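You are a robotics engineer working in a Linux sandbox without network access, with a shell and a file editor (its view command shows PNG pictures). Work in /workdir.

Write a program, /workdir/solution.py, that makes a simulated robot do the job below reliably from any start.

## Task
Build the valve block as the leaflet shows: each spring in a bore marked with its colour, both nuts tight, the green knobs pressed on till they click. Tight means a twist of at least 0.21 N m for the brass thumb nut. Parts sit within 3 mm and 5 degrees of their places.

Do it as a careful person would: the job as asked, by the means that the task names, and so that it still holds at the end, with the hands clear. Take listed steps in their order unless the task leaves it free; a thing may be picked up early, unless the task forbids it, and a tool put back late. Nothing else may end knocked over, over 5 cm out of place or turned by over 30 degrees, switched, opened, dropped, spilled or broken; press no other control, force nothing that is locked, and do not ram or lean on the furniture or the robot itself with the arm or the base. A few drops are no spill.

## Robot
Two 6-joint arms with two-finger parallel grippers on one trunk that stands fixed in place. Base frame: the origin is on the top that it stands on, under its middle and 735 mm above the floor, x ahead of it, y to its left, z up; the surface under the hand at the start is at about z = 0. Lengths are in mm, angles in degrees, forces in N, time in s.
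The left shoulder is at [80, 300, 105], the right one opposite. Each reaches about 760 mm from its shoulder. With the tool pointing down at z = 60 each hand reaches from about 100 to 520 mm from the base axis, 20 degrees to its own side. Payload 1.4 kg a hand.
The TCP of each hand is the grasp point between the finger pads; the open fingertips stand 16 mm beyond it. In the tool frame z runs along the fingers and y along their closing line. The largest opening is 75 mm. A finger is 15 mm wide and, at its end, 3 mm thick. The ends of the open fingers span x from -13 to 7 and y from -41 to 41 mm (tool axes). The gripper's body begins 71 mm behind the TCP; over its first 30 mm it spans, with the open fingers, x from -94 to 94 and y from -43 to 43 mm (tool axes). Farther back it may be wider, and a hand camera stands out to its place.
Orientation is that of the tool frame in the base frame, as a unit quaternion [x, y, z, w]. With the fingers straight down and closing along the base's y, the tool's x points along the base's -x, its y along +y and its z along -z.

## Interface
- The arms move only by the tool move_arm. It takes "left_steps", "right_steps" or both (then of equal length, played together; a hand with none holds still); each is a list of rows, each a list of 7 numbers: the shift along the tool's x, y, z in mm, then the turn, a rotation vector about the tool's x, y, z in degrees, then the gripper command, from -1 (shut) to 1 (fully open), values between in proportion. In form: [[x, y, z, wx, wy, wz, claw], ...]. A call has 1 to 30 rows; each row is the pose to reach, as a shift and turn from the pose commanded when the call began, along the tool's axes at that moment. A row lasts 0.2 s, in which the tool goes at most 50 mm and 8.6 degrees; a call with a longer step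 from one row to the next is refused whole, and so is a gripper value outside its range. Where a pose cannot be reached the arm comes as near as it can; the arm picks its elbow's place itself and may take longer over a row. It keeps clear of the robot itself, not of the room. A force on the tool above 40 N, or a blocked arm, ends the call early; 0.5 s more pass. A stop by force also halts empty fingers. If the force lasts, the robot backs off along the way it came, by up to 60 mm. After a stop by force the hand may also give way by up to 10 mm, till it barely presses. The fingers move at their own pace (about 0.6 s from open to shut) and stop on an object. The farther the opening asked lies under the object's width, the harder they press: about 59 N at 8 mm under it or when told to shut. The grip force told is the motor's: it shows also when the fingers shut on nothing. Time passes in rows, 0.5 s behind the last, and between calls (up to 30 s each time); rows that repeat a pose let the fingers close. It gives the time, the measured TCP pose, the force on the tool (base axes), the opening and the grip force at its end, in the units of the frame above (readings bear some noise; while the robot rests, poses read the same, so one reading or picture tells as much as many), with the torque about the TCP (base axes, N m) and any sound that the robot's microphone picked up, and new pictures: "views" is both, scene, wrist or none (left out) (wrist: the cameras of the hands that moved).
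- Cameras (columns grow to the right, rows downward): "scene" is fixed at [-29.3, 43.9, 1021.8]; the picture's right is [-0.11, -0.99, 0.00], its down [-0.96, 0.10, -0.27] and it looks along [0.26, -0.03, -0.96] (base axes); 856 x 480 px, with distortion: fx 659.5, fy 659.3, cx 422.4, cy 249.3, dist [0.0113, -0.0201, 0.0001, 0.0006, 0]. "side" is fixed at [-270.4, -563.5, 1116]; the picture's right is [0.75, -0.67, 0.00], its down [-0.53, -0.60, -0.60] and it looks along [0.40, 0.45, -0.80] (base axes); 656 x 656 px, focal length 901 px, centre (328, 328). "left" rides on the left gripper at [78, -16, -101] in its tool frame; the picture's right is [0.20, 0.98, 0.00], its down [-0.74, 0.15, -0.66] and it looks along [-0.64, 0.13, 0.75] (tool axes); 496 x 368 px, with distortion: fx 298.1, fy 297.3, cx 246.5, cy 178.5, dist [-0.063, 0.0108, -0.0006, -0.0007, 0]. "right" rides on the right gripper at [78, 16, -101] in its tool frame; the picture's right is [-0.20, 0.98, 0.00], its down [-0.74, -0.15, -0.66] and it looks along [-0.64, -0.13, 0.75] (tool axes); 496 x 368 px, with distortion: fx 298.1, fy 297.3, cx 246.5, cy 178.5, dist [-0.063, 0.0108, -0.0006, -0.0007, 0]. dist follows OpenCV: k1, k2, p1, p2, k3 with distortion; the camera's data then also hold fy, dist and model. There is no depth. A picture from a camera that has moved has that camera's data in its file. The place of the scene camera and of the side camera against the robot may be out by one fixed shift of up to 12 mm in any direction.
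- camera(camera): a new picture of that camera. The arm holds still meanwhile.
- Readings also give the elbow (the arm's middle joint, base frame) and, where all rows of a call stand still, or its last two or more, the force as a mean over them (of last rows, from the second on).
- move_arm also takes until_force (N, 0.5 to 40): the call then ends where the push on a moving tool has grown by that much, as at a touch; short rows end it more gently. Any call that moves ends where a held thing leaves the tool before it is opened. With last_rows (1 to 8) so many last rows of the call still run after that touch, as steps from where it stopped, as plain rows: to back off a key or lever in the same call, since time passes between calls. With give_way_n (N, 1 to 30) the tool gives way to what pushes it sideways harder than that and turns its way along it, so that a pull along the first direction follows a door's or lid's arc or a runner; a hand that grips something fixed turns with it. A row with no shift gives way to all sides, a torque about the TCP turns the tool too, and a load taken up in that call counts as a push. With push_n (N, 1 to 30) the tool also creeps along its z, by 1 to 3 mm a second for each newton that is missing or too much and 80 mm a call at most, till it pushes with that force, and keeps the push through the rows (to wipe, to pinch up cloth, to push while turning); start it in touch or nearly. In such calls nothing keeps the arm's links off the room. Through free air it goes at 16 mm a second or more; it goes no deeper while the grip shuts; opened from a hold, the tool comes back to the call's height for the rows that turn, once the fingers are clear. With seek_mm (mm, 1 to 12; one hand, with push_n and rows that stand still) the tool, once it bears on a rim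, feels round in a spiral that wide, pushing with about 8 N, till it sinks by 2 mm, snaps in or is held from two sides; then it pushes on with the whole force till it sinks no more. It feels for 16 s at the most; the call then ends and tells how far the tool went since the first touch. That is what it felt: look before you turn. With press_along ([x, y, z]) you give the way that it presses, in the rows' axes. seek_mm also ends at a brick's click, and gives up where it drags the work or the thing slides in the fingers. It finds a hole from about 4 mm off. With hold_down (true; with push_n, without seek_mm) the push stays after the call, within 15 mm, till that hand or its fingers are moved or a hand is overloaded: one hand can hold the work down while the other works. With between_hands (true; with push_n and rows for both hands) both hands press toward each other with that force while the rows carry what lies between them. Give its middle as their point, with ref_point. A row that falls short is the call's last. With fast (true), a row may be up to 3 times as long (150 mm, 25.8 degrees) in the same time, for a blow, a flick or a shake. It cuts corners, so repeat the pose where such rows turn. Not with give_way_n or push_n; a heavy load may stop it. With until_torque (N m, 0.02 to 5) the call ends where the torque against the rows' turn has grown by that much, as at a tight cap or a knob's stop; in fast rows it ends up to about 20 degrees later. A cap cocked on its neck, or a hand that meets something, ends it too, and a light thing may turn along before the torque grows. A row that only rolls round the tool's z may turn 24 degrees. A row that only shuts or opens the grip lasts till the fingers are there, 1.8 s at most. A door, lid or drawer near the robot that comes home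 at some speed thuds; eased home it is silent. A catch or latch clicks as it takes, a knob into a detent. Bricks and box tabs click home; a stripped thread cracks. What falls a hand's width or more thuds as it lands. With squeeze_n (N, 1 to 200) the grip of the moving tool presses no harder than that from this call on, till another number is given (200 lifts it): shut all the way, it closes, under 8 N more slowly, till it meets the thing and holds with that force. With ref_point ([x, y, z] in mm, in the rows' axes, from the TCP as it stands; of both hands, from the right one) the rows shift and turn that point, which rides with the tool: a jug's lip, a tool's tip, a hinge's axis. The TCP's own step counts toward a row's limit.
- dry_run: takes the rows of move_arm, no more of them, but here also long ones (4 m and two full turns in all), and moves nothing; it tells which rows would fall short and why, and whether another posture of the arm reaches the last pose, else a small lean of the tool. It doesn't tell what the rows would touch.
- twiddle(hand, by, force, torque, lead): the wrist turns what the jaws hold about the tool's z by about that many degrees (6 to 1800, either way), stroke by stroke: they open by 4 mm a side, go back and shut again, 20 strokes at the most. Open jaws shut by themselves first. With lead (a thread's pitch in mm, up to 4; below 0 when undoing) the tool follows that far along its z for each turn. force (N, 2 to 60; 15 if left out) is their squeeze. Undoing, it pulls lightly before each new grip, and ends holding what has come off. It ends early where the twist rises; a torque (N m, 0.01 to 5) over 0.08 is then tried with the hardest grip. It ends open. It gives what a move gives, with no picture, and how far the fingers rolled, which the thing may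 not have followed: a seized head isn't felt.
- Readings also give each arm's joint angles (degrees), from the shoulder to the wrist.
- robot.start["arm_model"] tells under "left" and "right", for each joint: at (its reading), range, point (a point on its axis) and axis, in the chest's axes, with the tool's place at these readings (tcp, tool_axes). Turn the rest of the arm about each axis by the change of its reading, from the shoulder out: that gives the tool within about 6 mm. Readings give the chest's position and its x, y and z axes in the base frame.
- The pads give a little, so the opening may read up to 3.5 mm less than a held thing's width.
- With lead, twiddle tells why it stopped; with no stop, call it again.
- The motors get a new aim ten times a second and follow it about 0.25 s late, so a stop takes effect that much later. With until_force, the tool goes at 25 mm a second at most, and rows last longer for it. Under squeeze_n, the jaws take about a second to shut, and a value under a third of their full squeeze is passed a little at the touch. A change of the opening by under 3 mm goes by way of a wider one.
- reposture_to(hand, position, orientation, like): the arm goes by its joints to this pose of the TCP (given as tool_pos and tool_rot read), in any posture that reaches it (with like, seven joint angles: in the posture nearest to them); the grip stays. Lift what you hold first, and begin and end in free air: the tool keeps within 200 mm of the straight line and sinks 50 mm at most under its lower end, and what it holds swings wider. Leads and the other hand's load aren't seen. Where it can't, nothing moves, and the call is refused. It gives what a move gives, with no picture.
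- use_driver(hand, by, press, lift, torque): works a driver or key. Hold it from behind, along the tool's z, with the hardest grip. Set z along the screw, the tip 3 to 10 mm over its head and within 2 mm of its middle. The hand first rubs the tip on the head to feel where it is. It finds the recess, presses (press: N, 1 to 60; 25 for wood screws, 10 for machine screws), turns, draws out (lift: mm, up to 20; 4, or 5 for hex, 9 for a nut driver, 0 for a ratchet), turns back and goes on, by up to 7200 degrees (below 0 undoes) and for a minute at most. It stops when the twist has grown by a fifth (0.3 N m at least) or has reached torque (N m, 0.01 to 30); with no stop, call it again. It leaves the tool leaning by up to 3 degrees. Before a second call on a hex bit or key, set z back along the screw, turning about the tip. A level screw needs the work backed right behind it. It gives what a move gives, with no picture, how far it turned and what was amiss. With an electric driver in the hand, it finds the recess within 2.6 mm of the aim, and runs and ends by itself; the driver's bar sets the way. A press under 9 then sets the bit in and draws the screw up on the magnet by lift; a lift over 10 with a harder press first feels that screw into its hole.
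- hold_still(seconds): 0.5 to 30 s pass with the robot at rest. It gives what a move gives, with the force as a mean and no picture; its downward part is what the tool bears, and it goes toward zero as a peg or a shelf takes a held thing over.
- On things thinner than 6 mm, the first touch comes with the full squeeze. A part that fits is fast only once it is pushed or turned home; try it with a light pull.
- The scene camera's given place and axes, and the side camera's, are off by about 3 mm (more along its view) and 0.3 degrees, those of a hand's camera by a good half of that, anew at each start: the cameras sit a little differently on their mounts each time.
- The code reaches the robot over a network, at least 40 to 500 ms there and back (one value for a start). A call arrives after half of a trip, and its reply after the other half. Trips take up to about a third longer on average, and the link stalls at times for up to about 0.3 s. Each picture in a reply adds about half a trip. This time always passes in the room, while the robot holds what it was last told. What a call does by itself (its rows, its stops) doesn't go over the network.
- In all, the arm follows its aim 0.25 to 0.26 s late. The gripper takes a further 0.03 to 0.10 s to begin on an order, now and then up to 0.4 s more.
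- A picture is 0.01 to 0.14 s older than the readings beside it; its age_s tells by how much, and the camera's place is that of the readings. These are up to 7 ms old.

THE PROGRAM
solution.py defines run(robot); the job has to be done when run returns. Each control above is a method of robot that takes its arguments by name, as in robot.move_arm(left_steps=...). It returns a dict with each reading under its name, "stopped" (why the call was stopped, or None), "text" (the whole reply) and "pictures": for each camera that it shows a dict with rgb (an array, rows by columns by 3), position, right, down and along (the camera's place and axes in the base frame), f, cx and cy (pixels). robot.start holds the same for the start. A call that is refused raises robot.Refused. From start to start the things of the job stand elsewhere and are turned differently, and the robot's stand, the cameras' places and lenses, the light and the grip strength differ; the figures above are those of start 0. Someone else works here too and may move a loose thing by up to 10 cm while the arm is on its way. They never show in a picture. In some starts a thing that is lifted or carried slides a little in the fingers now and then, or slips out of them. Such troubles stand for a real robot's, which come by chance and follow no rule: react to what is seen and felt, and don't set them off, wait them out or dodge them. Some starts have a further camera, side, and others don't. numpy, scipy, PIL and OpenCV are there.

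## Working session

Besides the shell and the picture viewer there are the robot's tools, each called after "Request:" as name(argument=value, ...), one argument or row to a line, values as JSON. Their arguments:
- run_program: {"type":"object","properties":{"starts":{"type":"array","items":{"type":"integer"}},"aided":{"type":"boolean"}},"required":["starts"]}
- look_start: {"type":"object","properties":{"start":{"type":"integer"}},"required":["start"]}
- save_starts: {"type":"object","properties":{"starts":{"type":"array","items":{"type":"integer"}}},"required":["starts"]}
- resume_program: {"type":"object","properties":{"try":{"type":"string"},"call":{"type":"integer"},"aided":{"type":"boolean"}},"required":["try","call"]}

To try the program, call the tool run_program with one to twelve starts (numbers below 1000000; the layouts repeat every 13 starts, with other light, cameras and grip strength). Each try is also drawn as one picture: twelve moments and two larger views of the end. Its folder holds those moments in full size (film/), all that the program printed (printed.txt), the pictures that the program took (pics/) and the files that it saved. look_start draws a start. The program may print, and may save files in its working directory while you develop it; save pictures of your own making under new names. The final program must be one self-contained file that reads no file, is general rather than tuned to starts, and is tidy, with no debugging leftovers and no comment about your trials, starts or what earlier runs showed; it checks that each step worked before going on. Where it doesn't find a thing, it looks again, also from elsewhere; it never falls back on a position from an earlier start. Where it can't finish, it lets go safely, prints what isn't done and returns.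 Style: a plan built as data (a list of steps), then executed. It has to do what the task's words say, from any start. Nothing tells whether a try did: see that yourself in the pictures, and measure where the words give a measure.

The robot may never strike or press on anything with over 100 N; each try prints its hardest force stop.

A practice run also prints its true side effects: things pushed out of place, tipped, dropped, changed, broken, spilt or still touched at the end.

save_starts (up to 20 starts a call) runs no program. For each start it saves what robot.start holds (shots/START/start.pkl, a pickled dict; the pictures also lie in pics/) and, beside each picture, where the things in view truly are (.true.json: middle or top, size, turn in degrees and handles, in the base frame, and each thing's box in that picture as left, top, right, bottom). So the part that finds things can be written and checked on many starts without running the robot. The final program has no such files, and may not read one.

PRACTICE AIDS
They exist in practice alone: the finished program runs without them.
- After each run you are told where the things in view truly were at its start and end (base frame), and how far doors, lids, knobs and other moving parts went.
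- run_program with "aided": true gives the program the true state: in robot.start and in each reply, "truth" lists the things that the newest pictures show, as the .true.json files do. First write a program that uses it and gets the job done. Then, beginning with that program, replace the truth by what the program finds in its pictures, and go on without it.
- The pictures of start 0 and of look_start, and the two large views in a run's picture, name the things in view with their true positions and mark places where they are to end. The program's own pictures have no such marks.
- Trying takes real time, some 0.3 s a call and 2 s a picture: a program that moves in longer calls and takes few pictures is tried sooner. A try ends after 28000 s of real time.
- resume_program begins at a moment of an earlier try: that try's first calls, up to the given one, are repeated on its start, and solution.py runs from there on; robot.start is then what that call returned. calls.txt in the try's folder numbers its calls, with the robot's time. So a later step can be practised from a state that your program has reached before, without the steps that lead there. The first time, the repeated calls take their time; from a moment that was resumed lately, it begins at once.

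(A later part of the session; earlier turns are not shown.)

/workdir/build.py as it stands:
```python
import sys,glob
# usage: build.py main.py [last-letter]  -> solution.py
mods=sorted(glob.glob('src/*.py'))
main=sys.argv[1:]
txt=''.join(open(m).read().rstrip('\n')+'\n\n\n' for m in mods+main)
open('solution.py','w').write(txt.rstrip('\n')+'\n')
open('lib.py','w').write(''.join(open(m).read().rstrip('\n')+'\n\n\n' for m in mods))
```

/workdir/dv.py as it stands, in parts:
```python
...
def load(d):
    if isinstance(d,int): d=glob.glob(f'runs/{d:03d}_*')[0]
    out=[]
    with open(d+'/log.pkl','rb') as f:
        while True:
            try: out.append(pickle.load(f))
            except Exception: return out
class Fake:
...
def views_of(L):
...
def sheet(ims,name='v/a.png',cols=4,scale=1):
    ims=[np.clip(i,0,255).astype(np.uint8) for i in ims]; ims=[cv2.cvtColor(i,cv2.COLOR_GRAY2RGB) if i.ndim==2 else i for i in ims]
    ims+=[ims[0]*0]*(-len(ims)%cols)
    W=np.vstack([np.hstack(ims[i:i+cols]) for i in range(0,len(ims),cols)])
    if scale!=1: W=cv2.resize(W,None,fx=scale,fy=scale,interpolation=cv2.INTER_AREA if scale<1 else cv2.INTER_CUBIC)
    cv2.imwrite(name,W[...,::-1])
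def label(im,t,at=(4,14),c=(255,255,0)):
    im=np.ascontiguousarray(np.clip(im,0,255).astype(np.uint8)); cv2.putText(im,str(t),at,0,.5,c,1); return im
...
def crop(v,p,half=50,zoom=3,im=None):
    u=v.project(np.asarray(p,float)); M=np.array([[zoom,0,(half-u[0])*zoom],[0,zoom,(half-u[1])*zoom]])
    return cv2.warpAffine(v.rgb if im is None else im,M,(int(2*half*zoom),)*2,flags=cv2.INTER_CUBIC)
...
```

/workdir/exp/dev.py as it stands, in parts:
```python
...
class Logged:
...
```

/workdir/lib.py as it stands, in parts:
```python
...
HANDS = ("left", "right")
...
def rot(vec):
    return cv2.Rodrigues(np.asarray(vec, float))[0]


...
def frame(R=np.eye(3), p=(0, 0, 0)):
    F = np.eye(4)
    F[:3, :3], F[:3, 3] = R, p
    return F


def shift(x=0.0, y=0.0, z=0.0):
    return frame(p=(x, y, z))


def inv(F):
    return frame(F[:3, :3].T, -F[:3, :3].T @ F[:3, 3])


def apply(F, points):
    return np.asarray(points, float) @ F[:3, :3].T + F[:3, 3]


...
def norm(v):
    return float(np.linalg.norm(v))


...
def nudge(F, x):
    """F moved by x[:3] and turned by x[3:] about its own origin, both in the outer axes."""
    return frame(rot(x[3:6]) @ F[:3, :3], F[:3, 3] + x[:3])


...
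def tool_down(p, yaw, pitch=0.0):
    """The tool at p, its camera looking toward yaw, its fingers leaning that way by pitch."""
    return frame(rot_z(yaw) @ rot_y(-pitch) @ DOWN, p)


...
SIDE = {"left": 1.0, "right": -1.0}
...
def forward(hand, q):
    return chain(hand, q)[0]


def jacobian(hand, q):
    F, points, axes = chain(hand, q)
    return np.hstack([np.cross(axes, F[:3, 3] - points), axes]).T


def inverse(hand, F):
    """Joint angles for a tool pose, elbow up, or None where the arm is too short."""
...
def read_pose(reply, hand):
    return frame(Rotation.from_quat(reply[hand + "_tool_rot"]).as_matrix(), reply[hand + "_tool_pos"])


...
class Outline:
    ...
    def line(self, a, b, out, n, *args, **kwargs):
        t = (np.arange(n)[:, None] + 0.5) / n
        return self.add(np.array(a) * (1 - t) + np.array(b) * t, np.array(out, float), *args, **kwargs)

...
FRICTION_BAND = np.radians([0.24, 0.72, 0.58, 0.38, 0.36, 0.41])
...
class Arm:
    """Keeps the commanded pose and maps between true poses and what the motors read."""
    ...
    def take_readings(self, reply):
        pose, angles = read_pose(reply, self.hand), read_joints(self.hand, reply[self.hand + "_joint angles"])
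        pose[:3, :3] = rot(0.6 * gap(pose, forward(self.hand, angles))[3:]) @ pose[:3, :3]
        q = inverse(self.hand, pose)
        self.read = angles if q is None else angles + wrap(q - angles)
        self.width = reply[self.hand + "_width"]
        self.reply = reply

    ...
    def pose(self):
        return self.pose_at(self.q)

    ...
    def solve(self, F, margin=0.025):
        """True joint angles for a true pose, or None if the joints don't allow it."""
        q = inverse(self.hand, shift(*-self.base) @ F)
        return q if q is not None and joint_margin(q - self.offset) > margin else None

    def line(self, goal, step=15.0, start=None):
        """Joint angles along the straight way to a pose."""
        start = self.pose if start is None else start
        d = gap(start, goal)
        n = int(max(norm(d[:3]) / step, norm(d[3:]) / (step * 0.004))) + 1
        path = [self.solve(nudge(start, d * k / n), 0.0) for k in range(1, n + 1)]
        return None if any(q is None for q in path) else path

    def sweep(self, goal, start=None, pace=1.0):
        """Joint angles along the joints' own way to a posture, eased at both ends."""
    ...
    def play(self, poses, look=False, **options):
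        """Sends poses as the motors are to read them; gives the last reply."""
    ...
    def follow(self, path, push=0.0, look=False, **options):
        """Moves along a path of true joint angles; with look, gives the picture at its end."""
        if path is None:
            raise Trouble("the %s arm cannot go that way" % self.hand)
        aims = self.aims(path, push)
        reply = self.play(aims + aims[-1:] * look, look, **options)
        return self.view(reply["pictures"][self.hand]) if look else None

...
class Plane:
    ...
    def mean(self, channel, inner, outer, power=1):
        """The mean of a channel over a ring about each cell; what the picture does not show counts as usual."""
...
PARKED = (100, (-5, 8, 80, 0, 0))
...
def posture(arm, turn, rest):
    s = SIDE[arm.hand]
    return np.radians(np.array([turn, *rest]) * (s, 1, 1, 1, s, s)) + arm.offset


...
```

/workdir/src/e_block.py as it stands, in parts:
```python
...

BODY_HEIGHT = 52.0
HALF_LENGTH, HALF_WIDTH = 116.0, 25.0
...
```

Request:
run_program(
  starts=[2,3],
)

```text
start 2: the program ran to its end; ended at 540 s after 180 calls; force stops 1, the hardest at 40 N; side effects: spool is still touched; picture: runs/011_start2/film.png
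truly, at the start (base frame, mm): valve liner middle [194.0, 35.0, 22.0], turned 84.0 degrees; valve spring middle [248.0, -204.0, 29.0], turned -91.0 degrees; valve spool middle [301.0, -165.0, 37.0], turned -91.0 degrees; valve liner middle [209.0, 164.0, 22.0], turned 97.0 degrees; valve spring middle [249.0, -164.0, 29.0], turned -91.0 degrees; valve spool middle [300.0, -205.0, 37.0], turned -91.0 degrees; valve liner middle [322.0, 37.0, 22.0], turned -25.0 degrees; valve spring middle [248.0, -244.0, 29.0], turned -91.0 degrees; valve spool middle [300.0, -245.0, 37.0], turned -91.0 degrees; valve liner middle [420.0, 58.0, 22.0], turned 78.0 degrees; valve spring middle [247.0, -284.0, 29.0], turned -91.0 degrees; valve spool middle [299.0, -285.0, 37.0], turned -91.0 degrees; fibre gasket middle [315.0, 262.0, 15.0], turned -85.0 degrees; valve cover middle [418.0, -101.0, 6.0], turned -77.0 degrees; spool knob middle [329.0, -44.0, 8.0], turned -169.0 degrees; spool knob middle [496.0, -324.0, 8.0], turned 12.0 degrees
truly, at the end (base frame, mm): valve liner middle [260.0, -57.0, 30.0], turned -7.0 degrees; valve spring middle [263.0, -57.0, 55.0], turned -106.0 degrees; valve spool middle [39.0, 41.0, 8.0], turned 165.0 degrees; valve liner middle [260.0, 19.0, 30.0], turned 128.0 degrees; valve spring middle [262.0, 19.0, 55.0], turned -108.0 degrees; valve spool middle [259.0, -19.0, 58.0], turned -111.0 degrees; valve liner middle [260.0, -19.0, 30.0], turned -5.0 degrees; valve spring middle [260.0, -18.0, 17.0], turned -98.0 degrees; valve spool middle [162.0, 51.0, 8.0], turned -133.0 degrees; valve liner middle [274.0, 57.0, 62.0], turned 83.0 degrees; valve spring middle [179.0, 138.0, 7.0], turned -163.0 degrees; valve spool middle [261.0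, 62.0, 104.0], turned 79.0 degrees; fibre gasket middle [315.0, 262.0, 15.0], turned -85.0 degrees; valve cover middle [418.0, -101.0, 6.0], turned -77.0 degrees; spool knob middle [329.0, -44.0, 8.0], turned -169.0 degrees; spool knob middle [496.0, -324.0, 8.0], turned 12.0 degrees
 0.41 -0.12] [ 0.05 -0.05  0.12]
  over miss [ -1.05  -1.66 -14.91]
  in miss [  2.05  -3.28 -19.43] [-2.3   0.26 -0.09] [1.6, 1.1, 11.1]
[state spring call 141 ]
spool 0 [0.97 0.97 0.97 0.97]
   right [ 302. -166.    5.] pitch 0.0 yaw [30.  -0.1]
  sight spool 0.92 34 [ 0.35 -0.63 -0.02] [ 0.02  0.   -0.  ]
  down miss [0.68 0.06 0.7 ] [ 0.17 -0.27  0.01]
  width 6.5 42.9 [0.77 0.16 0.9 ]
  grip 0.0 0 [-0. -0.  0.] [0. 0. 0.] w 6.5
  body 0.89 236 [-1.9  -0.09  0.17] [-0.04  0.09  0.19]
  grip 0.0 0 [0. 0. 0.] [0. 0. 0.] w 6.5
  body 0.89 238 [-1.14  0.31 -0.13] [-0.03  0.03  0.15]
  over miss [  0.47  -0.1  -10.33]
  in miss [ 15.94   1.83 -25.61] [-1.61 -2.55 -0.24] [-1.6, -0.3, 13.8]
spool 1 [0.96 0.97 0.96]
   right [ 302. -206.    5.] pitch 0.0 yaw [20.  -0.1]
  sight spool 0.92 34 [-0.7  -0.73 -0.02] [ 0.02 -0.    0.  ]
  down miss [0.57 0.25 0.21] [ 0.12 -0.27 -0.16]
  width 6.7 47.0 [1.06 0.85 1.81]
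  grip 0.0 0 [-0.  0. -0.] [0. 0. 0.] w 6.7
  body 0.88 233 [-1.04  0.02  0.06] [0.06 0.09 0.15]
  grip 0.0 0 [0. 0. 0.] [0. 0. 0.] w 6.7
  body 0.9 231 [-1.21  0.49  0.21] [0.1  0.13 0.12]
  over miss [0.5 1.1 2.7]
  in miss [-0.82  0.9   1.3 ] [ 0.11 -0.14  0.05] [0.6, 1.1, 1.2]
spool 2 [0.92 0.92]
   right [ 300. -246.    5.] pitch 0.0 yaw [ 10.  169.9]
  sight spool 0.86 32 [ 0.37 -1.43 -0.05] [-0.01 -0.02  0.  ]
  down miss [ 0.7  -0.59  1.09] [ 0.   -0.14 -0.08]
  width 6.8 46.3 [ 0.89 -0.19  1.89]
  grip 0.0 0 [-0. -0.  0.] [0. 0. 0.] w 6.8
  body 0.73 184 [-0.62  0.05  0.43] [-0.01 -0.12  0.12]
  grip 0.0 0 [0. 0. 0.] [0. 0. 0.] w 6.8
  body 0.72 183 [-0.65  0.28  0.23] [-0.   -0.11  0.07]
  over miss [  0.25   0.76 -10.62]
  in miss [ -0.31   2.84 -35.4 ] [-2.24  2.05  0.38] [-2.5, -0.9, 19.3]
spool 3 [0.84]
   right [ 300. -288.    5.] pitch 7.999999999999981 yaw [  0.  169.9]
  sight spool 0.67 24 [-1.55  0.83 -0.03] [ 0.   -0.01  0.  ]
  down miss [ 0.43 -0.36  0.54] [-0.03  0.03  0.21]
  width 7.0 43.4 [ 1.83 -0.57  2.25]
  grip 0.0 0 [0. 0. 0.] [-0.  0. -0.] w 7.0
  body 0.65 152 [ 0.49 -0.24  1.04] [ 0.09 -0.04  0.11]
  grip 0.0 0 [0. 0. 0.] [-0.  0.  0.] w 7.0
  body 0.65 153 [ 1.16 -0.53  0.89] [ 0.1  -0.06 -0.11]
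  over miss [  0.78   0.33 -17.47]
  in miss [ -2.71   1.18 -43.63] [-2.89  3.75  0.07] [-4.0, -1.7, 18.9]
TROUBLE the right arm was stopped: stopped in row 1 (right hand): the force on the tool passed its limit at 40 N (the readings are from after the stop); the commanded pose is now the measured one
[state spool call 180 ]

start 3: the program ran to its end; ended at 465 s after 170 calls; force stops 0; side effects: none; picture: runs/011_start3/film.png
truly, at the start (base frame, mm): valve liner middle [241.0, 325.0, 22.0], turned 129.0 degrees; valve spring middle [342.0, -278.0, 29.0], turned -92.0 degrees; valve spool middle [395.0, -240.0, 37.0], turned -92.0 degrees; valve liner middle [360.0, -166.0, 22.0], turned 48.0 degrees; valve spring middle [343.0, -239.0, 29.0], turned -92.0 degrees; valve spool middle [394.0, -280.0, 37.0], turned -92.0 degrees; valve liner middle [151.0, 167.0, 22.0], turned 164.0 degrees; valve spring middle [341.0, -318.0, 29.0], turned -92.0 degrees; valve spool middle [393.0, -320.0, 37.0], turned -92.0 degrees; valve liner middle [481.0, -142.0, 22.0], turned 90.0 degrees; valve spring middle [339.0, -358.0, 29.0], turned -92.0 degrees; valve spool middle [391.0, -360.0, 37.0], turned -92.0 degrees; fibre gasket middle [334.0, 103.0, 15.0], turned -88.0 degrees; valve cover middle [322.0, 186.0, 22.0], turned -151.0 degrees; spool knob middle [347.0, -436.0, 8.0], turned -144.0 degrees; spool knob middle [438.0, -17.0, 8.0], turned 119.0 degrees
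truly, at the end (base frame, mm): valve liner middle [260.0, -43.0, 30.0], turned -48.0 degrees; valve spring middle [261.0, -43.0, 17.0], turned -94.0 degrees; valve spool middle [260.0, -157.0, 58.0], turned -102.0 degrees; valve liner middle [260.0, -157.0, 30.0], turned 28.0 degrees; valve spring middle [258.0, -119.0, 17.0], turned -104.0 degrees; valve spool middle [322.0, -50.0, 8.0], turned -44.0 degrees; valve liner middle [260.0, -81.0, 30.0], turned 54.0 degrees; valve spring middle [259.0, -81.0, 17.0], turned -95.0 degrees; valve spool middle [260.0, -43.0, 58.0], turned -92.0 degrees; valve liner middle [481.0, -142.0, 22.0], turned 90.0 degrees; valve spring middle [260.0, -157.0, 17.0], turned -80.0 degrees; valve spool middle [257.0, -120.0, 58.0], turned -82.0 degrees; fibre gasket middle [334.0, 103.0, 15.0], turned -88.0 degrees; valve cover middle [322.0, 186.0, 22.0], turned -151.0 degrees; spool knob middle [347.0, -436.0, 8.0], turned -144.0 degrees; spool knob middle [438.0, -17.0, 8.0], turned 119.0 degrees
s [ 1.8  -0.35  0.63] [-0.16 -0.03 -0.05]
  width 13.3 11.7 [2.   0.06 1.66]
  grip 0.9 9 [-0.04 -0.04 -0.05] [-0.  0.  0.] w 13.3
  body 0.98 251 [-1.76  1.63  0.13] [0.12 0.24 0.22]
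  grip 0.7 7 [-0.01 -0.07 -0.07] [-0.    0.01  0.  ] w 13.3
  body 1.0 248 [-1.68  2.33 -0.16] [0.22 0.2  0.14]
  over miss [1.28 1.97 0.51]
  in miss [ 0.26 -0.32 -0.98] [-0.01 -0.04  0.  ] [0.7, -0.1, 3.9]
[state spring call 134 ]
spool 0 [0.98 0.98 0.98 0.98]
   right [ 392. -240.    5.] pitch 0.0 yaw [10.   -0.08]
  sight spool 0.81 30 [1.51 0.91 0.02] [-0.03 -0.01 -0.  ]
  down miss [ 0.61  0.3  -0.21] [-0.02 -0.12 -0.15]
  width 7.0 36.6 [1.21 0.31 1.5 ]
  grip 0.0 0 [ 0. -0. -0.] [0. 0. 0.] w 7.0
  body 0.97 260 [-0.88  0.63 -0.06] [-0.07  0.2   0.23]
  grip 0.0 0 [0. 0. 0.] [0. 0. 0.] w 7.0
  body 1.0 257 [-0.84  1.05 -0.33] [-0.1   0.23  0.31]
  over miss [0.26 1.34 1.08]
  in miss [0.41 0.34 0.41] [-0.1  -0.02 -0.15] [1.7, 1.3, 3.2]
spool 1 [0.97 0.97 0.97]
   right [ 388. -360.    5.] pitch 0.0 yaw [-10.    -0.08]
  sight spool 0.86 32 [2.73 0.19 0.02] [-0.02 -0.   -0.  ]
  down miss [ 0.31  0.25 -0.22] [-0.06 -0.07  0.  ]
  width 6.7 47.8 [ 1.81 -0.44  2.9 ]
  grip 0.0 0 [0. 0. 0.] [0. 0. 0.] w 6.7
  body 0.96 256 [-0.9   0.69 -0.14] [0.02 0.25 0.1 ]
  grip 0.0 0 [-0.  0. -0.] [0. 0. 0.] w 6.7
  body 0.98 252 [-0.69  1.1  -0.33] [0.06 0.27 0.06]
  over miss [1.36 0.48 0.17]
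  in miss [1.68 0.07 0.58] [ 0.04 -0.16 -0.07] [0.6, 0.0, 3.2]
spool 2 [0.97 0.97]
   right [ 392. -280.    5.] pitch 0.0 yaw [ 0.   -0.08]
  sight spool 0.84 31 [1.24 0.76 0.01] [-0.04 -0.01 -0.  ]
  down miss [ 1.15 -0.1  -0.17] [-0.27 -0.2   0.01]
  width 6.5 46.5 [ 2.05 -0.5   1.84]
  grip 0.0 0 [-0.  0.  0.] [0. 0. 0.] w 6.5
  body 0.96 256 [-1.59  1.07  0.07] [0.01 0.24 0.2 ]
  grip 0.0 0 [ 0.  0. -0.] [0. 0. 0.] w 6.5
  body 0.98 253 [-0.93  1.67 -0.09] [0.12 0.24 0.13]
  over miss [2.37 0.13 1.15]
  in miss [  2.91   1.42 -24.56] [-1.58  0.49  0.11] [2.8, 0.5, 19.0]
spool 3 [0.97]
   right [ 390. -320.    5.] pitch 0.0 yaw [ 0.   -0.08]
  sight spool 0.78 29 [1.24 0.51 0.03] [-0.03 -0.   -0.  ]
  down miss [ 1.   -0.96  0.53] [-0.23 -0.16 -0.16]
  width 6.8 45.4 [ 1.3  -1.36  1.73]
  grip 0.0 0 [0. 0. 0.] [0. 0. 0.] w 6.8
  body 0.96 257 [-1.35  1.25  0.07] [0.09 0.17 0.15]
  grip 0.0 0 [ 0.  0. -0.] [0. 0. 0.] w 6.8
  body 0.97 250 [-1.38  1.86  0.15] [0.15 0.21 0.26]
  over miss [0.89 1.7  1.56]
  in miss [ 1.07  0.02 -0.22] [-0.08 -0.03 -0.04] [2.2, 0.4, 3.3]
[state spool call 170 ]
```

```bash
cd /workdir && for s in 2 3; do echo == $s; grep -v "^  grip 0.0" runs/011_start$s/printed.txt | head -78; done
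```

```text
== 2
[state survey call 52 ]
touch left block [261.3   -0.86  52.  ] [-0.96 -0.09  0.64] [1.9, -1.5, 8.3]
touch left table [331.47  99.02   0.  ] [-1.44  0.16  1.57] [2.4, -1.1, 8.8]
touch right block [261.3   -0.86  52.  ] [-0.45  0.77 -0.31] [1.9, 1.7, 7.7]
touch right table [331.47  99.02   0.  ] [-0.58 -1.15  2.79] [0.0, -0.4, 5.1]
liner 0 [0.62 0.64 0.53 0.53]
   right [196.  34.   0.] pitch 0.0 yaw [90.  -0.1]
  sight liner 0.66 65 [-1.31  1.84  0.06] [-0.12 -0.01  0.  ]
  down miss [2.05 0.04 0.84] [ 0.2  -0.15 -0.06]
  width 24.2 46.6 [2.15 0.63 2.65]
  grip 0.59 40 [-0.25 -0.08 -0.33] [-0.07  0.16  0.  ] w 24.2
  body 0.95 252 [-0.03 -0.73  0.07] [-0.04  0.11 -0.11]
  grip 0.6 41 [ 0.09 -0.01 -0.09] [-0.03  0.07  0.  ] w 24.2
  body 0.95 246 [-0.86 -0.06 -0.01] [-0.05  0.06  0.06]
  over miss [-0.05  1.36  0.47]
  in miss [-0.73 -0.22  1.17] [ 0.33  0.1  -0.01] [0.8, 0.3, 0.4]
liner 1 [0.61 0.53 0.53]
   right [324.  36.   0.] pitch 0.0 yaw [-20.   -0.1]
  sight liner 0.74 73 [-0.98  0.53  0.34] [0.08 0.13 0.  ]
  down miss [ 0.4  -0.61  0.08] [-0.11 -0.03  0.1 ]
  width 24.3 46.3 [ 1.5  -0.92  0.78]
  grip 0.58 40 [ 0.42 -0.01 -0.26] [-0.    0.05  0.  ] w 24.3
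  body 0.94 241 [-1.02  0.34  0.08] [0.07 0.08 0.22]
  grip 0.59 41 [ 0.21  0.03 -0.38] [-0.  0.  0.] w 24.3
  body 0.93 242 [-1.44  0.82  0.42] [0.15 0.14 0.16]
  over miss [0.53 0.17 0.27]
  in miss [-0.6   0.38  1.28] [ 0.19 -0.09  0.08] [0.1, 0.0, 0.7]
liner 2 [0.53 0.59]
   left [210. 164.   0.] pitch 7.999999999999981 yaw [-40.  -10.1]
  sight liner 0.84 86 [-0.66 -1.81  0.6 ] [-0.02  0.15  0.  ]
  down miss [ 0.97 -0.17  1.79] [-0.28 -0.42  0.04]
  width 23.5 47.8 [ 1.15 -0.9   2.77]
  grip 0.74 49 [-0.32 -0.21 -0.2 ] [-0.02 -0.39  0.  ] w 23.5
  body 0.94 248 [-0.52 -0.71  0.73] [-0.46  0.28  0.14]
  grip 0.82 54 [ 0.12 -0.09 -0.49] [ 0.01 -0.31 -0.  ] w 23.5
  body 0.94 248 [ 0.29 -0.44  0.46] [-0.51  0.32  0.17]
  over miss [1.29 0.44 1.01]
  in miss [-0.02 -0.08  1.58] [-0.21 -0.05 -0.06] [0.0, 0.2, 0.1]
liner 3 [0.53]
   left [420.  56.   0.] pitch 15.999999999999995 yaw [-30.  -10.1]
  sight liner 0.7 71 [ 4.99 -0.04  0.64] [-0.04  0.23  0.  ]
  down miss [ 1.12 -0.38 -0.25] [ 0.02  0.03 -0.08]
  width 23.7 46.0 [ 1.28 -0.92  3.48]
  grip 0.67 46 [ 0.81 -0.11  0.17] [-0.01 -0.06  0.  ] w 23.7
  body 0.93 254 [-0.58 -0.76  0.59] [-0.36  0.06 -0.03]
  grip 0.65 44 [ 0.01 -0.02 -0.15] [ 0.   -0.03 -0.  ] w 23.7
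  body 0.94 251 [-1.33 -0.79  0.49] [-0.38  0.12 -0.03]
  over miss [0.59 0.31 0.27]
  in miss [ -1.06   1.27 -18.7 ] [ 0.89  1.16 -0.07] [-0.2, -0.6, 13.7]
[state liner call 103 ]
red spring 0 [0.32 0.32]
   right [ 250. -204.   20.] pitch 0.0 yaw [30.  -0.1]
  sight red spring 1.0 42 [-0.37 -1.09  0.01] [ 0.01  0.01 -0.  ]
  down miss [1.35 0.37 0.52] [ 0.1  -0.16 -0.03]
  width 13.2 9.6 [ 1.65 -0.13  2.63]
  grip 0.88 7 [0.84 0.03 0.29] [ 0.   -0.01  0.  ] w 12.3
  body 0.91 221 [-1.59  0.12 -0.22] [-0.07  0.06  0.17]
  grip 0.5 4 [-0.06  0.01 -0.01] [0. 0. 0.] w 12.3
  body 0.93 213 [-1.14  0.1  -0.12] [-0.03  0.1   0.12]
  over miss [1.58 0.35 1.76]
  in miss [ 0.75  0.25 -5.55] [-0.21 -0.41 -0.12] [0.8, 0.7, 6.3]
blue spring 1 [0.32 0.32]
   right [ 250. -248.   20.] pitch 0.0 yaw [20.  -0.1]
  sight blue spring 0.98 41 [-1.01  2.09  0.1 ] [ 0.04  0.02 -0.  ]
  down miss [ 0.61 -0.39  0.62] [ 0.26 -0.28  0.05]
  width 12.5 19.2 [ 1.81 -0.99  2.73]
  grip 0.89 8 [ 0.18  0.01 -0.08] [-0.    0.04  0.  ] w 12.5
  body 0.89 223 [-1.44  0.32 -0.  ] [0.02 0.12 0.17]
  grip 0.62 5 [-0.05 -0.01 -0.03] [-0.  0.  0.] w 12.5
  body 0.9 224 [-1.59  0.9   0.12] [0.07 0.08 0.14]
  over miss [0.11 0.11 0.68]
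  in miss [-0.02 -0.6  -1.53] [-0.07  0.07 -0.05] [0.1, -0.7, 3.5]
blue spring 2 [0.32]
   right [ 252. -164.   20.] pitch 0.0 yaw [30.  -0.1]
  sight blue spring 1.0 42 [-1.43 -1.8   0.26] [-0.01  0.03  0.  ]
  down miss [1.12 0.83 0.72] [ 0.19 -0.24  0.02]
  width 12.3 16.2 [1.11 1.03 1.53]
  grip 1.0 10 [1.12 0.08 0.51] [ 0.   -0.04  0.  ] w 12.3
== 3
[state survey call 46 ]
touch left block [259.3  -98.31  52.  ] [-0.99  1.6   3.24] [3.3, -1.9, 5.0]
touch left table [329.3  -98.41   0.  ] [-2.63  2.12  4.33] [1.5, -2.8, 8.1]
touch right block [259.3  -98.31  52.  ] [-1.07 -1.01 -0.93] [1.8, 0.9, 9.8]
touch right table [329.3  -98.41   0.  ] [-1.02 -1.21  0.53] [1.7, 0.0, 8.7]
liner 0 [0.65 0.44 0.55 0.  ]
   right [ 358. -166.    0.] pitch 0.0 yaw [20.   -0.08]
  sight liner 0.81 80 [0.06 0.63 0.31] [-0.03  0.18 -0.  ]
  down miss [2.14 0.32 0.5 ] [-0.09  0.07 -0.17]
  width 24.3 55.2 [2.64 0.43 2.03]
  grip 0.79 54 [-1.19  0.01 -0.15] [-0.01 -0.02 -0.  ] w 24.3
  body 0.95 250 [-1.03  1.02 -0.22] [-0.07  0.23  0.19]
  grip 0.7 48 [-0.08  0.01  0.15] [-0.02  0.01 -0.  ] w 24.3
  body 0.95 250 [-1.11  1.65 -0.48] [-0.09  0.24  0.2 ]
  over miss [0.45 0.86 1.61]
  in miss [-0.1   0.18  0.73] [-0.07  0.14 -0.04] [1.0, 0.2, 0.4]
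liner 1 [0.51 0.55 0.  ]
   right [150. 168.   0.] pitch 7.999999999999981 yaw [-30.    -0.08]
  sight liner 0.44 41 [-2.43  1.23  0.2 ] [ 0.1   0.15 -0.  ]
TROUBLE the liner is not where it was
liner 2 [0.56 0.56 0.46]
   left [150. 168.   0.] pitch 7.999999999999981 yaw [ -60.   -170.08]
  sight liner 0.74 69 [0.14 0.16 0.12] [0.17 0.14 0.  ]
  down miss [ 0.96 -0.73  1.33] [-0.29 -0.15  0.02]
  width 23.9 55.0 [ 0.86 -1.62  1.94]
  grip 0.77 49 [ 0.06 -0.13 -0.67] [0.02 0.33 0.  ] w 23.9
  body 0.89 220 [-0.37 -0.39  4.11] [-0.23  0.24 -0.23]
  grip 0.72 46 [ 0.23 -0.08 -0.32] [0.02 0.12 0.  ] w 23.9
  body 0.89 220 [ 0.62 -0.07  4.41] [-0.3   0.29 -0.11]
  over miss [0.88 0.05 1.15]
  in miss [0.48 0.4  0.96] [ 0.02 -0.05 -0.08] [0.5, -1.8, -0.5]
liner 3 [0.61 0.51]
   left [240. 324.   0.] pitch 0.0 yaw [  10.   -170.08]
  sight liner 0.88 87 [0.66 0.99 0.27] [-0.03  0.26 -0.  ]
  down miss [1.96 0.55 1.68] [ 0.2  -0.37 -0.02]
  width 24.4 55.1 [1.86 0.45 1.78]
  grip 0.86 60 [ 0.38 -0.34 -0.23] [-0.12  0.11  0.  ] w 24.4
  body 0.87 222 [-0.35  0.65  2.71] [-0.16  0.4  -0.17]
  grip 0.86 60 [ 0.1  -0.1  -0.22] [-0.04 -0.05  0.  ] w 24.4
  body 0.91 226 [1.15 0.52 3.04] [-0.25  0.42  0.04]
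  over miss [ 0.53 -0.86  2.61]
  in miss [ 0.29 -0.09  2.03] [ 0.05 -0.08 -0.38] [-0.2, -0.9, 1.7]
[state liner call 96 ]
red spring 0 [0.33 0.33]
   right [ 336. -360.   20.] pitch 0.0 yaw [-10.    -0.08]
  sight red spring 1.0 42 [ 3.7   2.92 -0.04] [-0.01 -0.01 -0.  ]
  down miss [0.55 0.37 0.67] [-0.18 -0.07  0.05]
  width 13.4 11.5 [0.64 0.66 3.8 ]
  grip 1.0 9 [-0.37  0.01 -0.09] [ 0. -0.  0.] w 13.4
  body 0.98 239 [-1.17  1.35 -0.5 ] [-0.17  0.23  0.18]
  grip 0.67 6 [-0.16 -0.03 -0.09] [-0.    0.01  0.  ] w 13.4
  body 0.99 223 [-0.71  1.46 -0.33] [-0.16  0.14  0.25]
  over miss [1.04 1.38 2.03]
  in miss [ 0.31  0.24 -2.09] [-0.1   0.02  0.16] [2.2, 0.5, 7.4]
blue spring 1 [0.32 0.32]
   right [ 340. -240.   20.] pitch 0.0 yaw [10.   -0.08]
  sight blue spring 1.0 42 [3.3 2.7 0.1] [ 0.02 -0.   -0.  ]
  down miss [ 0.88 -0.51  0.81] [-0.07 -0.22 -0.11]
  width 13.3 10.3 [ 2.17 -0.2   2.12]
  grip 0.9 9 [ 0.07 -0.08 -0.18] [-0.    0.03  0.  ] w 13.2
  body 0.98 251 [-1.31  1.66 -0.28] [0.03 0.27 0.26]
  grip 0.67 6 [-0.03 -0.04 -0.05] [-0.  0.  0.] w 13.2
  body 0.99 246 [-1.21  1.95 -0.16] [0.05 0.24 0.18]
  over miss [0.49 1.44 1.09]
  in miss [ 1.06 -0.4   1.02] [ 0.02 -0.15  0.04] [-0.1, 0.1, 1.5]
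blue spring 2 [0.32]
   right [ 338. -318.   20.] pitch 0.0 yaw [ 0.   -0.08]
  sight blue spring 1.0 42 [ 2.75 -0.5  -0.05] [-0.01 -0.   -0.  ]
  down miss [0.7  0.23 1.2 ] [-0.14  0.01  0.05]
  width 13.2 12.1 [ 1.51 -0.05  3.25]
  grip 1.0 9 [ 0.04 -0.03 -0.07] [-0.    0.01  0.  ] w 13.2
  body 0.98 249 [-1.04  1.59 -0.16] [0.02 0.28 0.2 ]
  grip 0.67 6 [-0.07 -0.03 -0.05] [-0.  0.  0.] w 13.2
  body 1.0 248 [-1.12  2.09  0.  ] [0.13 0.32 0.22]
  over miss [1.3  1.45 0.58]
  in miss [ 0.24  0.56 -1.74] [-0.14  0.03  0.19] [2.3, 0.1, 6.2]
red spring 3 [0.32]
   right [ 342. -278.   20.] pitch 0.0 yaw [ 0.   -0.08]
```

View /workdir/runs/011_start2/film.png

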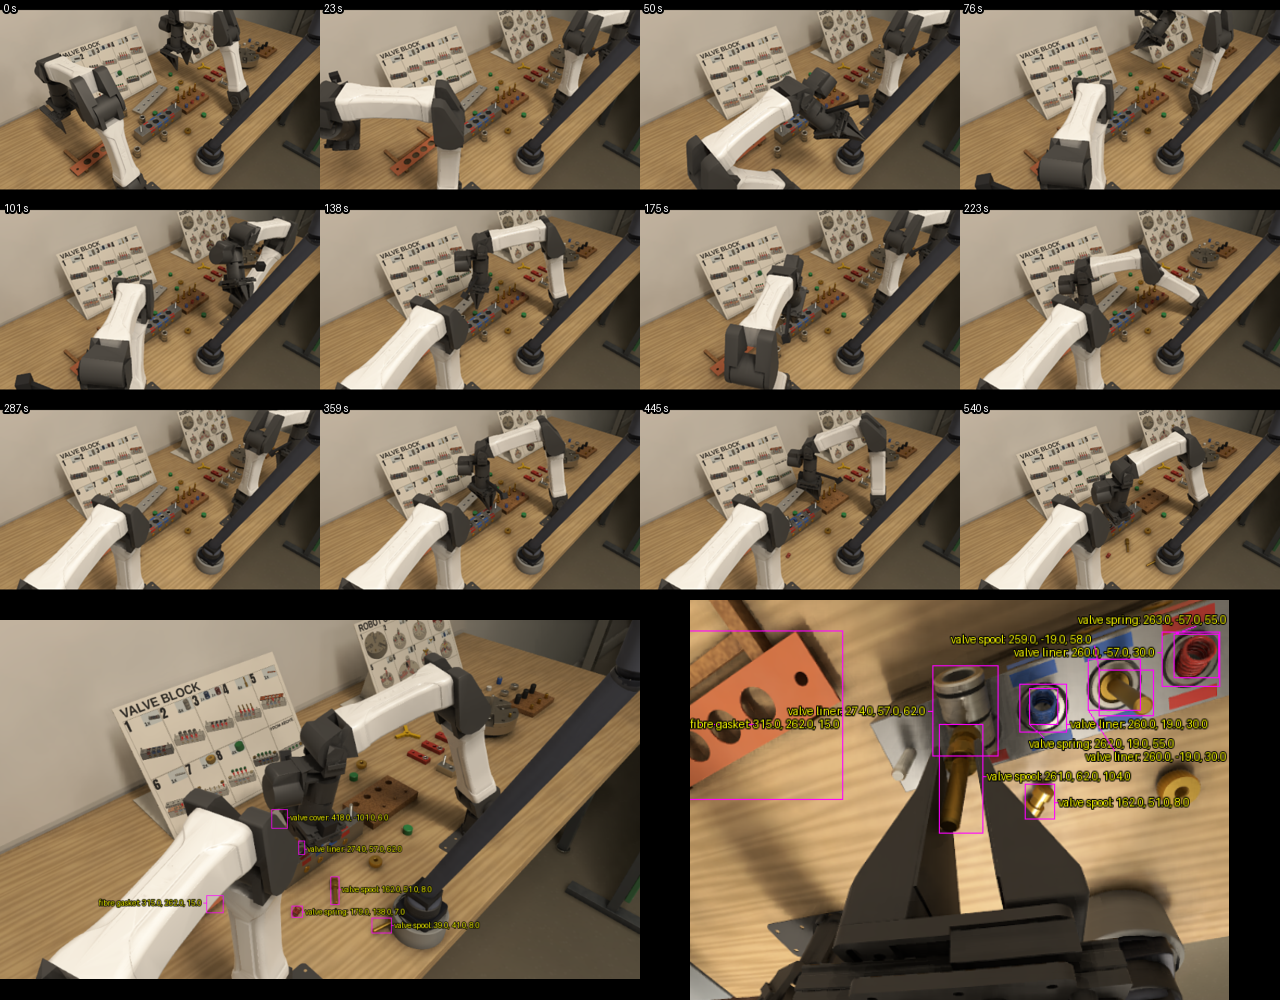

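```bash
cd /workdir && sed -i 's/^BODY_HEIGHT = 52.0/BODY_HEIGHT = 50.0/' src/e_block.py && python3 build.py && cat > t30.py <<'E'
from dv import *
for d in ('runs/011_start2','runs/011_start3'):
    L=load(d); cmd={h:read_pose(L[0][2],h) for h in HANDS}; arms={h:Arm(Fake(L[0][2]),h) for h in HANDS}; prev={h:arms[h].read for h in HANDS}
    rec={h:[] for h in HANDS}
    for n,(name,kw,r) in enumerate(L):
        if name!='move_arm': continue
        for h in HANDS:
            if h+'_steps' in kw:
                C=[cmd[h]]+[cmd[h]@frame(rot(np.radians(s[3:6])),s[:3]) for s in np.array(kw[h+'_steps'])]; cmd[h]=C[-1]; arms[h].take_readings(r)
                Q=np.degrees([inverse(h,c) for c in C]); lag=Q[-1]-np.degrees(arms[h].read); moved=np.degrees(arms[h].read-prev[h]); prev[h]=arms[h].read
                dq=np.diff(Q,axis=0); v=dq[-2] if len(dq)>1 else dq[-1]*0
                if kw['views']!='none' and len(dq)>2: v=dq[-3]
                rec[h].append((n,len(dq),r[h+'_width'],r[h+'_ft_force'][2],v,moved,lag,kw['views']!='none',np.degrees(arms[h].read)))
    for h in HANDS:
        print(d,h)
        for j in range(6):
            out=[]
            for lo,hi in ((.02,.3),(.3,1.5),(1.5,20)):
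                for sg in (1,-1):
                    x=[e[6][j] for e in rec[h] if lo<e[4][j]*sg<hi and e[5][j]*sg>.15 and abs(e[6][1])<1.3 and abs(e[6][2])<1.3 and e[1]>2]
                    out.append('%5.2f±%.2f(%2d)'%(np.mean(x),np.std(x),len(x)) if x else ' '*14)
            print('  J%d'%(j+1),' '.join(out))
E
python3 t30.py; python3 - <<'E'
from dv import *
ims=[]
for d in ('runs/011_start3','runs/011_start2'):
    L=load(d); arms,V=views_of(L)
    W=[v for v in V if v.n>52 and (5<v.width<14.5 or 22<v.width<26)]
    print([(v.n,v.width) for v in W])
    a=[v for v in W if v.width>22][1::2][:3]+[v for v in W if 10<v.width<14][1::2][:2]+[v for v in W if v.width<8][1::2][:3]
    for v in a[:8]: ims.append(label(crop(v,apply(v.pose@inv(v.arm.mount),(0,0,20)),62,3),v.n))
sheet(ims,cols=4)
E
```

```text
runs/011_start2 left
  J1  0.17±0.08( 2)                 0.43±0.00( 1) -0.24±0.05( 2)  0.42±0.24(16) -0.41±0.23(10)
  J2  0.21±0.46(11) -0.35±0.50( 7)  0.45±0.16( 3) -0.24±0.67( 8)  0.43±0.18( 4) -0.69±0.10( 2)
  J3  0.07±0.47( 7) -0.13±0.42( 7)  0.35±0.35(10) -0.56±0.10( 4)  0.58±0.08( 4) -0.30±0.39( 4)
  J4  0.24±0.31( 8) -0.33±0.56( 6)  0.36±0.13( 4) -0.24±0.48( 8)  0.33±0.30( 3) -0.59±0.41( 3)
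  J5  0.29±0.43( 6) -0.23±0.55( 5)  0.41±0.09( 3) -0.30±0.08( 4)  0.14±0.01( 2) -0.58±0.28( 5)
  J6  0.44±0.03( 2)  0.05±0.59( 9)  0.52±0.07( 2) -0.71±0.66( 4)  1.29±1.46( 4) -0.62±0.17( 7)
runs/011_start2 right
  J1  0.11±0.10( 5) -0.24±0.10( 4)  0.10±0.00( 2) -0.25±0.12( 5)  0.18±0.11(14) -0.27±0.16(17)
  J2  0.33±0.19(16) -0.65±0.29(14)  0.54±0.20(14) -0.64±0.17(12)  0.71±0.21(12) -0.76±0.01( 2)
  J3  0.38±0.22( 6) -0.26±0.16( 5)  0.54±0.22(28) -0.55±0.15(15)  0.46±0.18(13) -0.44±0.26(14)
  J4  0.08±0.15(12) -0.18±0.18(10)  0.21±0.25(11) -0.42±0.25(26)  0.21±0.18(14) -0.52±0.00( 1)
  J5  0.31±0.09( 6) -0.14±0.18(11)  0.47±0.13( 6) -0.29±0.17( 7)  0.37±0.11( 3) -0.31±0.00( 1)
  J6  0.19±0.11( 8) -0.15±0.17( 7)  0.40±0.08( 4) -0.31±0.00( 1)  0.40±0.20(12) -0.31±0.15(10)
runs/011_start3 left
  J1                                0.05±0.13( 3) -0.40±0.01( 2)  0.37±0.25(15) -0.26±0.15(11)
  J2  0.33±0.25( 9) -0.18±0.31( 6)  0.49±0.16( 7) -0.53±0.32( 9)  0.38±0.01( 2) -0.63±0.22( 3)
  J3  0.22±0.17( 4) -0.40±0.30( 3)  0.28±0.22(10) -0.66±0.17( 5)  0.58±0.24( 6) -0.84±0.38( 4)
  J4  0.13±0.21( 8) -0.14±0.16( 6)  0.33±0.09( 2) -0.27±0.16( 9)  0.54±0.29( 4) -0.48±0.00( 1)
  J5  0.28±0.05( 6) -0.28±0.24( 7)  0.84±0.00( 1) -0.02±0.10( 2)  0.45±0.02( 2) -0.56±0.10( 2)
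  J6 -0.17±0.35( 4) -0.21±0.28(14)                -0.15±0.00( 1)  0.25±0.27( 7) -0.40±0.22( 6)
runs/011_start3 right
  J1  0.25±0.10( 6)  0.04±0.15( 4)  0.40±0.07( 4) -0.26±0.08( 5)  0.38±0.20(18) -0.30±0.25(21)
  J2  0.57±0.33(27) -0.49±0.23(20)  0.79±0.20( 9) -0.33±0.25(11)  0.94±0.09(11) -0.52±0.21( 3)
  J3  0.15±0.17( 8) -0.55±0.16( 5)  0.25±0.28(32) -0.85±0.20(13)  0.29±0.23(10) -0.86±0.18(10)
  J4  0.12±0.27(15) -0.21±0.15( 9)  0.45±0.19(16) -0.29±0.23(35)  0.39±0.15(11) -0.48±0.00( 1)
  J5  0.10±0.16( 8) -0.13±0.18(19)  0.46±0.09( 6) -0.37±0.11( 5)  0.43±0.14( 5) -0.47±0.06( 3)
  J6  0.14±0.27( 9) -0.30±0.20(10)  0.42±0.09( 4)                 0.35±0.15(15) -0.49±0.29(13)
[(68, 24.3), (69, 24.3), (81, 23.9), (82, 23.9), (92, 24.4), (93, 24.4), (103, 13.4), (104, 13.4), (112, 13.2), (113, 13.2), (121, 13.2), (122, 13.2), (130, 13.3), (131, 13.3), (135, 25.5), (139, 7.0), (140, 7.0), (144, 25.0), (148, 6.7), (149, 6.7), (153, 24.9), (157, 6.5), (158, 6.5), (162, 24.9), (166, 6.8), (167, 6.8)]
[(71, 24.2), (72, 24.2), (80, 24.3), (81, 24.3), (90, 23.5), (91, 23.5), (99, 23.7), (100, 23.7), (110, 12.3), (111, 12.3), (119, 12.5), (120, 12.5), (128, 12.3), (129, 12.3), (137, 13.2), (138, 13.1), (142, 25.0), (146, 6.5), (147, 6.5), (151, 24.8), (155, 6.7), (156, 6.7), (160, 24.8), (165, 6.8), (166, 6.8), (171, 24.6), (176, 7.0), (177, 7.0)]
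```

View /workdir/v/a.png

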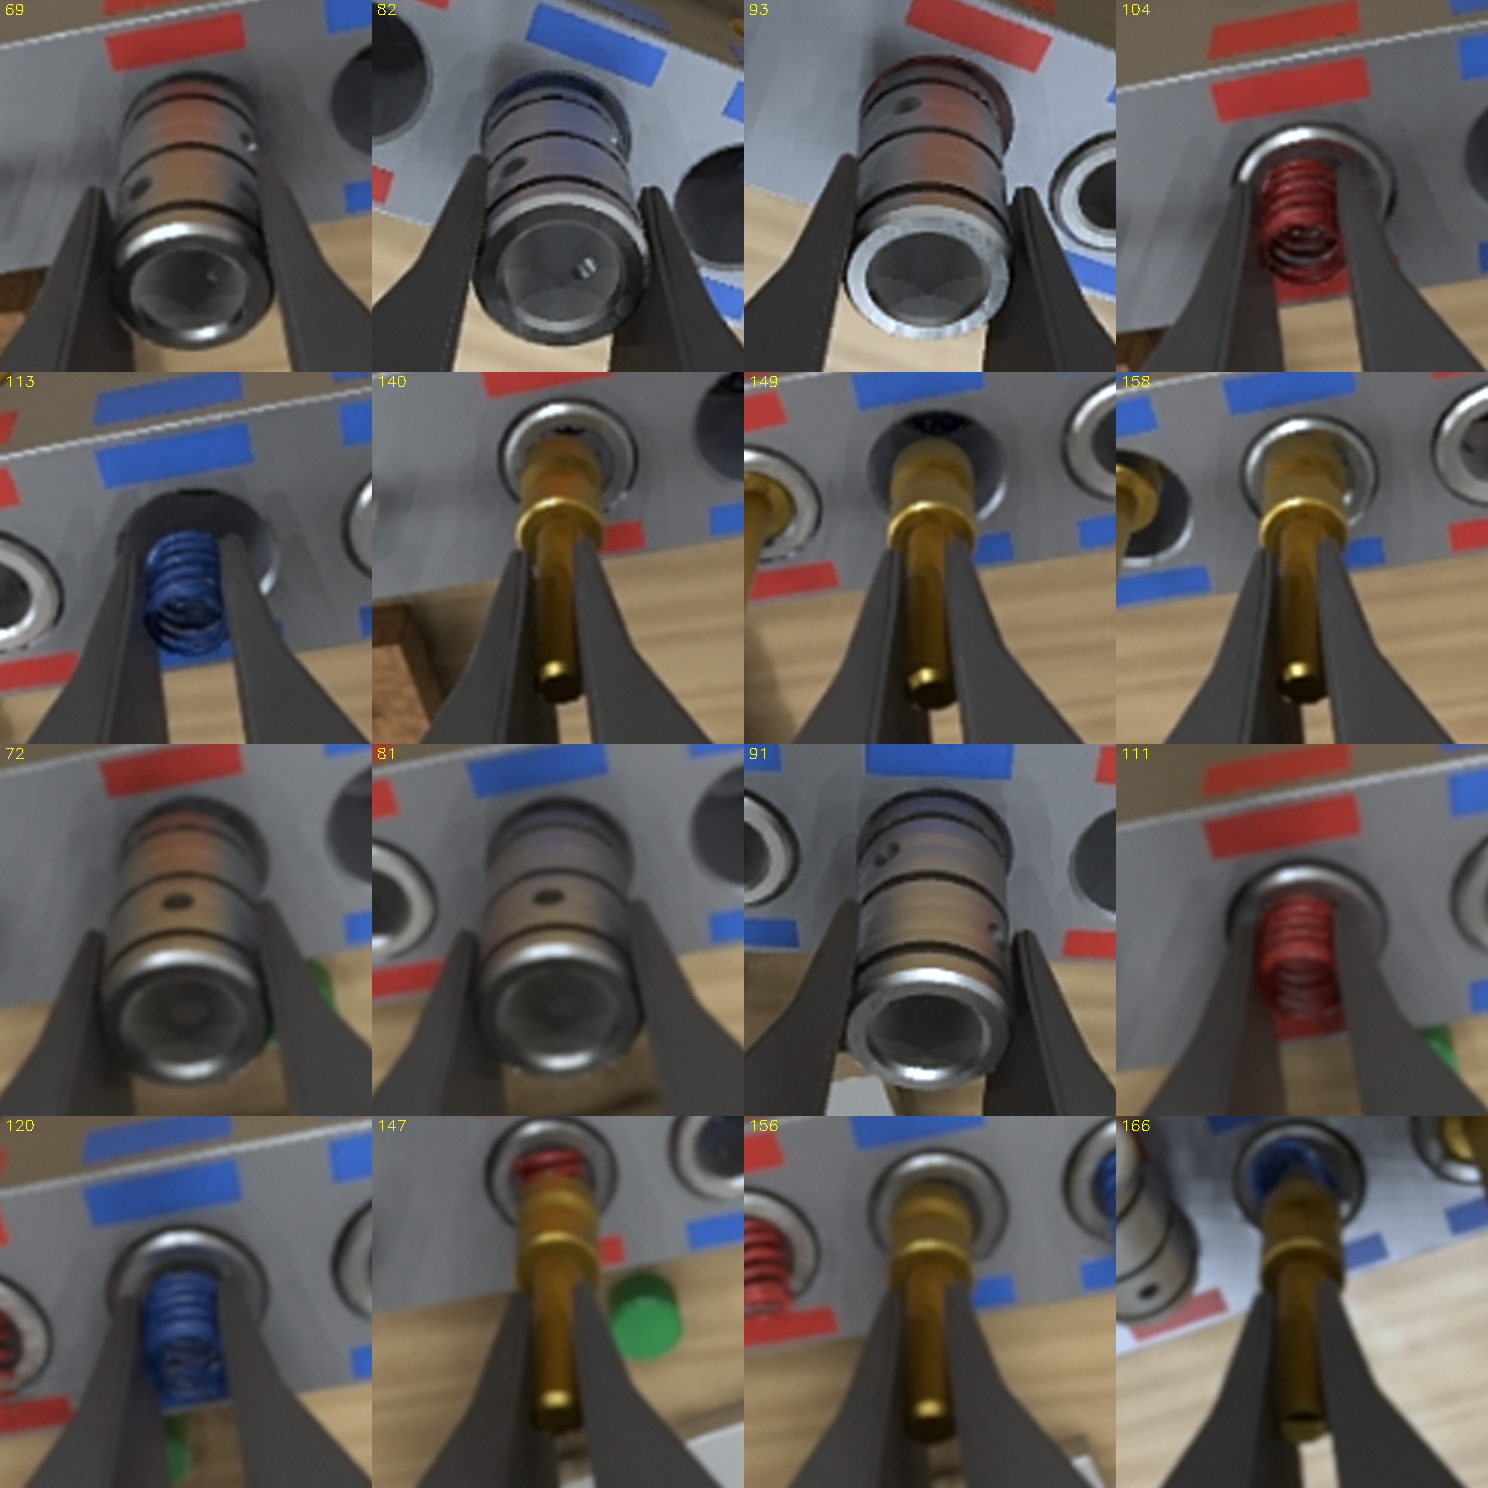

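```bash
cd /workdir && cat > exp/e6.py <<'E'
def run(robot):
    robot=Logged(robot); rng=np.random.default_rng(1); D=np.radians
    for hand in HANDS:
        arm=Arm(robot,hand); arm.opening=20.; s=SIDE[hand]
        def send(qs): arm.play([forward(hand,q) for q in qs])
        def err(G): return apply(G,(0,0,35))-apply(arm.pose,(0,0,35))
        def wrist(G):
            J=jacobian(hand,arm.q); J=J[:3]+np.cross(J[3:].T,arm.pose[:3,2]*35).T
            d=np.zeros(6); d[3:5]=np.linalg.solve(J[:2,3:5],err(G)[:2]); return d
        base=tool_down((350,s*200,125),-s*.3)
        res={k:[] for k in ('step','dither','short','all')}
        for trial in range(5):
            for k in res:
                G=nudge(base,np.r_[rng.uniform(-2,2,2),0,0,0,0]); arm.follow(arm.line(shift(*rng.uniform(-3,3,2),12)@G)+arm.line(G,5.,shift(z=12)@G))
                out=[norm(err(G)[:2])]; centre=arm.q.copy(); m=np.array([0,0,0,1,1,0.])
                if k=='all': centre=arm.solve(G)
                for it in range(3):
                    d=wrist(G)
                    if k=='step':
                        q=arm.q+d; a=q+D(.3)*np.clip(d/D(.06),-1,1); send([a,a,q])
                    elif k=='dither':
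                        centre=centre+d*(1 if it==0 else .8); send([centre+m*D(a) for a in (.9,-.8,.7,-.6,.5,-.4,.3,-.2,.1,0)])
                    elif k=='short':
                        centre=centre+d*(1 if it==0 else .8); send([centre+m*D(a) for a in (.7,.7,-.5,-.5,.3,.3,-.15,0)])
                    else:
                        if it: centre=centre+.8*(arm.solve(G)-arm.q)
                        send([centre+FRICTION_BAND*a*np.array([1.3,1,-1,1.2,1.2,1]) for a in (2,-1.8,1.6,-1.4,1.2,-1,.8,-.6,.3,0)])
                    out.append(norm(err(G)[:2]))
                q0=arm.q.copy(); c=inverse(hand,arm.command); e2=np.eye(6)[1]
                send([c+e2*D(a) for a in (.5,.8,1.1,1.4)]); moved=np.degrees(arm.q-q0)
                out+=[norm(moved[[0,2,3,4]]),moved[1]]; res[k].append(out)
        for k in res: print(hand,k,np.sqrt(np.mean(np.square(res[k]),0)),np.max(res[k],0)[1:4])
        arm.follow(arm.sweep(posture(arm,0,PARKED[1])))
E
python3 build.py exp/dev.py exp/e6.py
```

```text
(no output)
```

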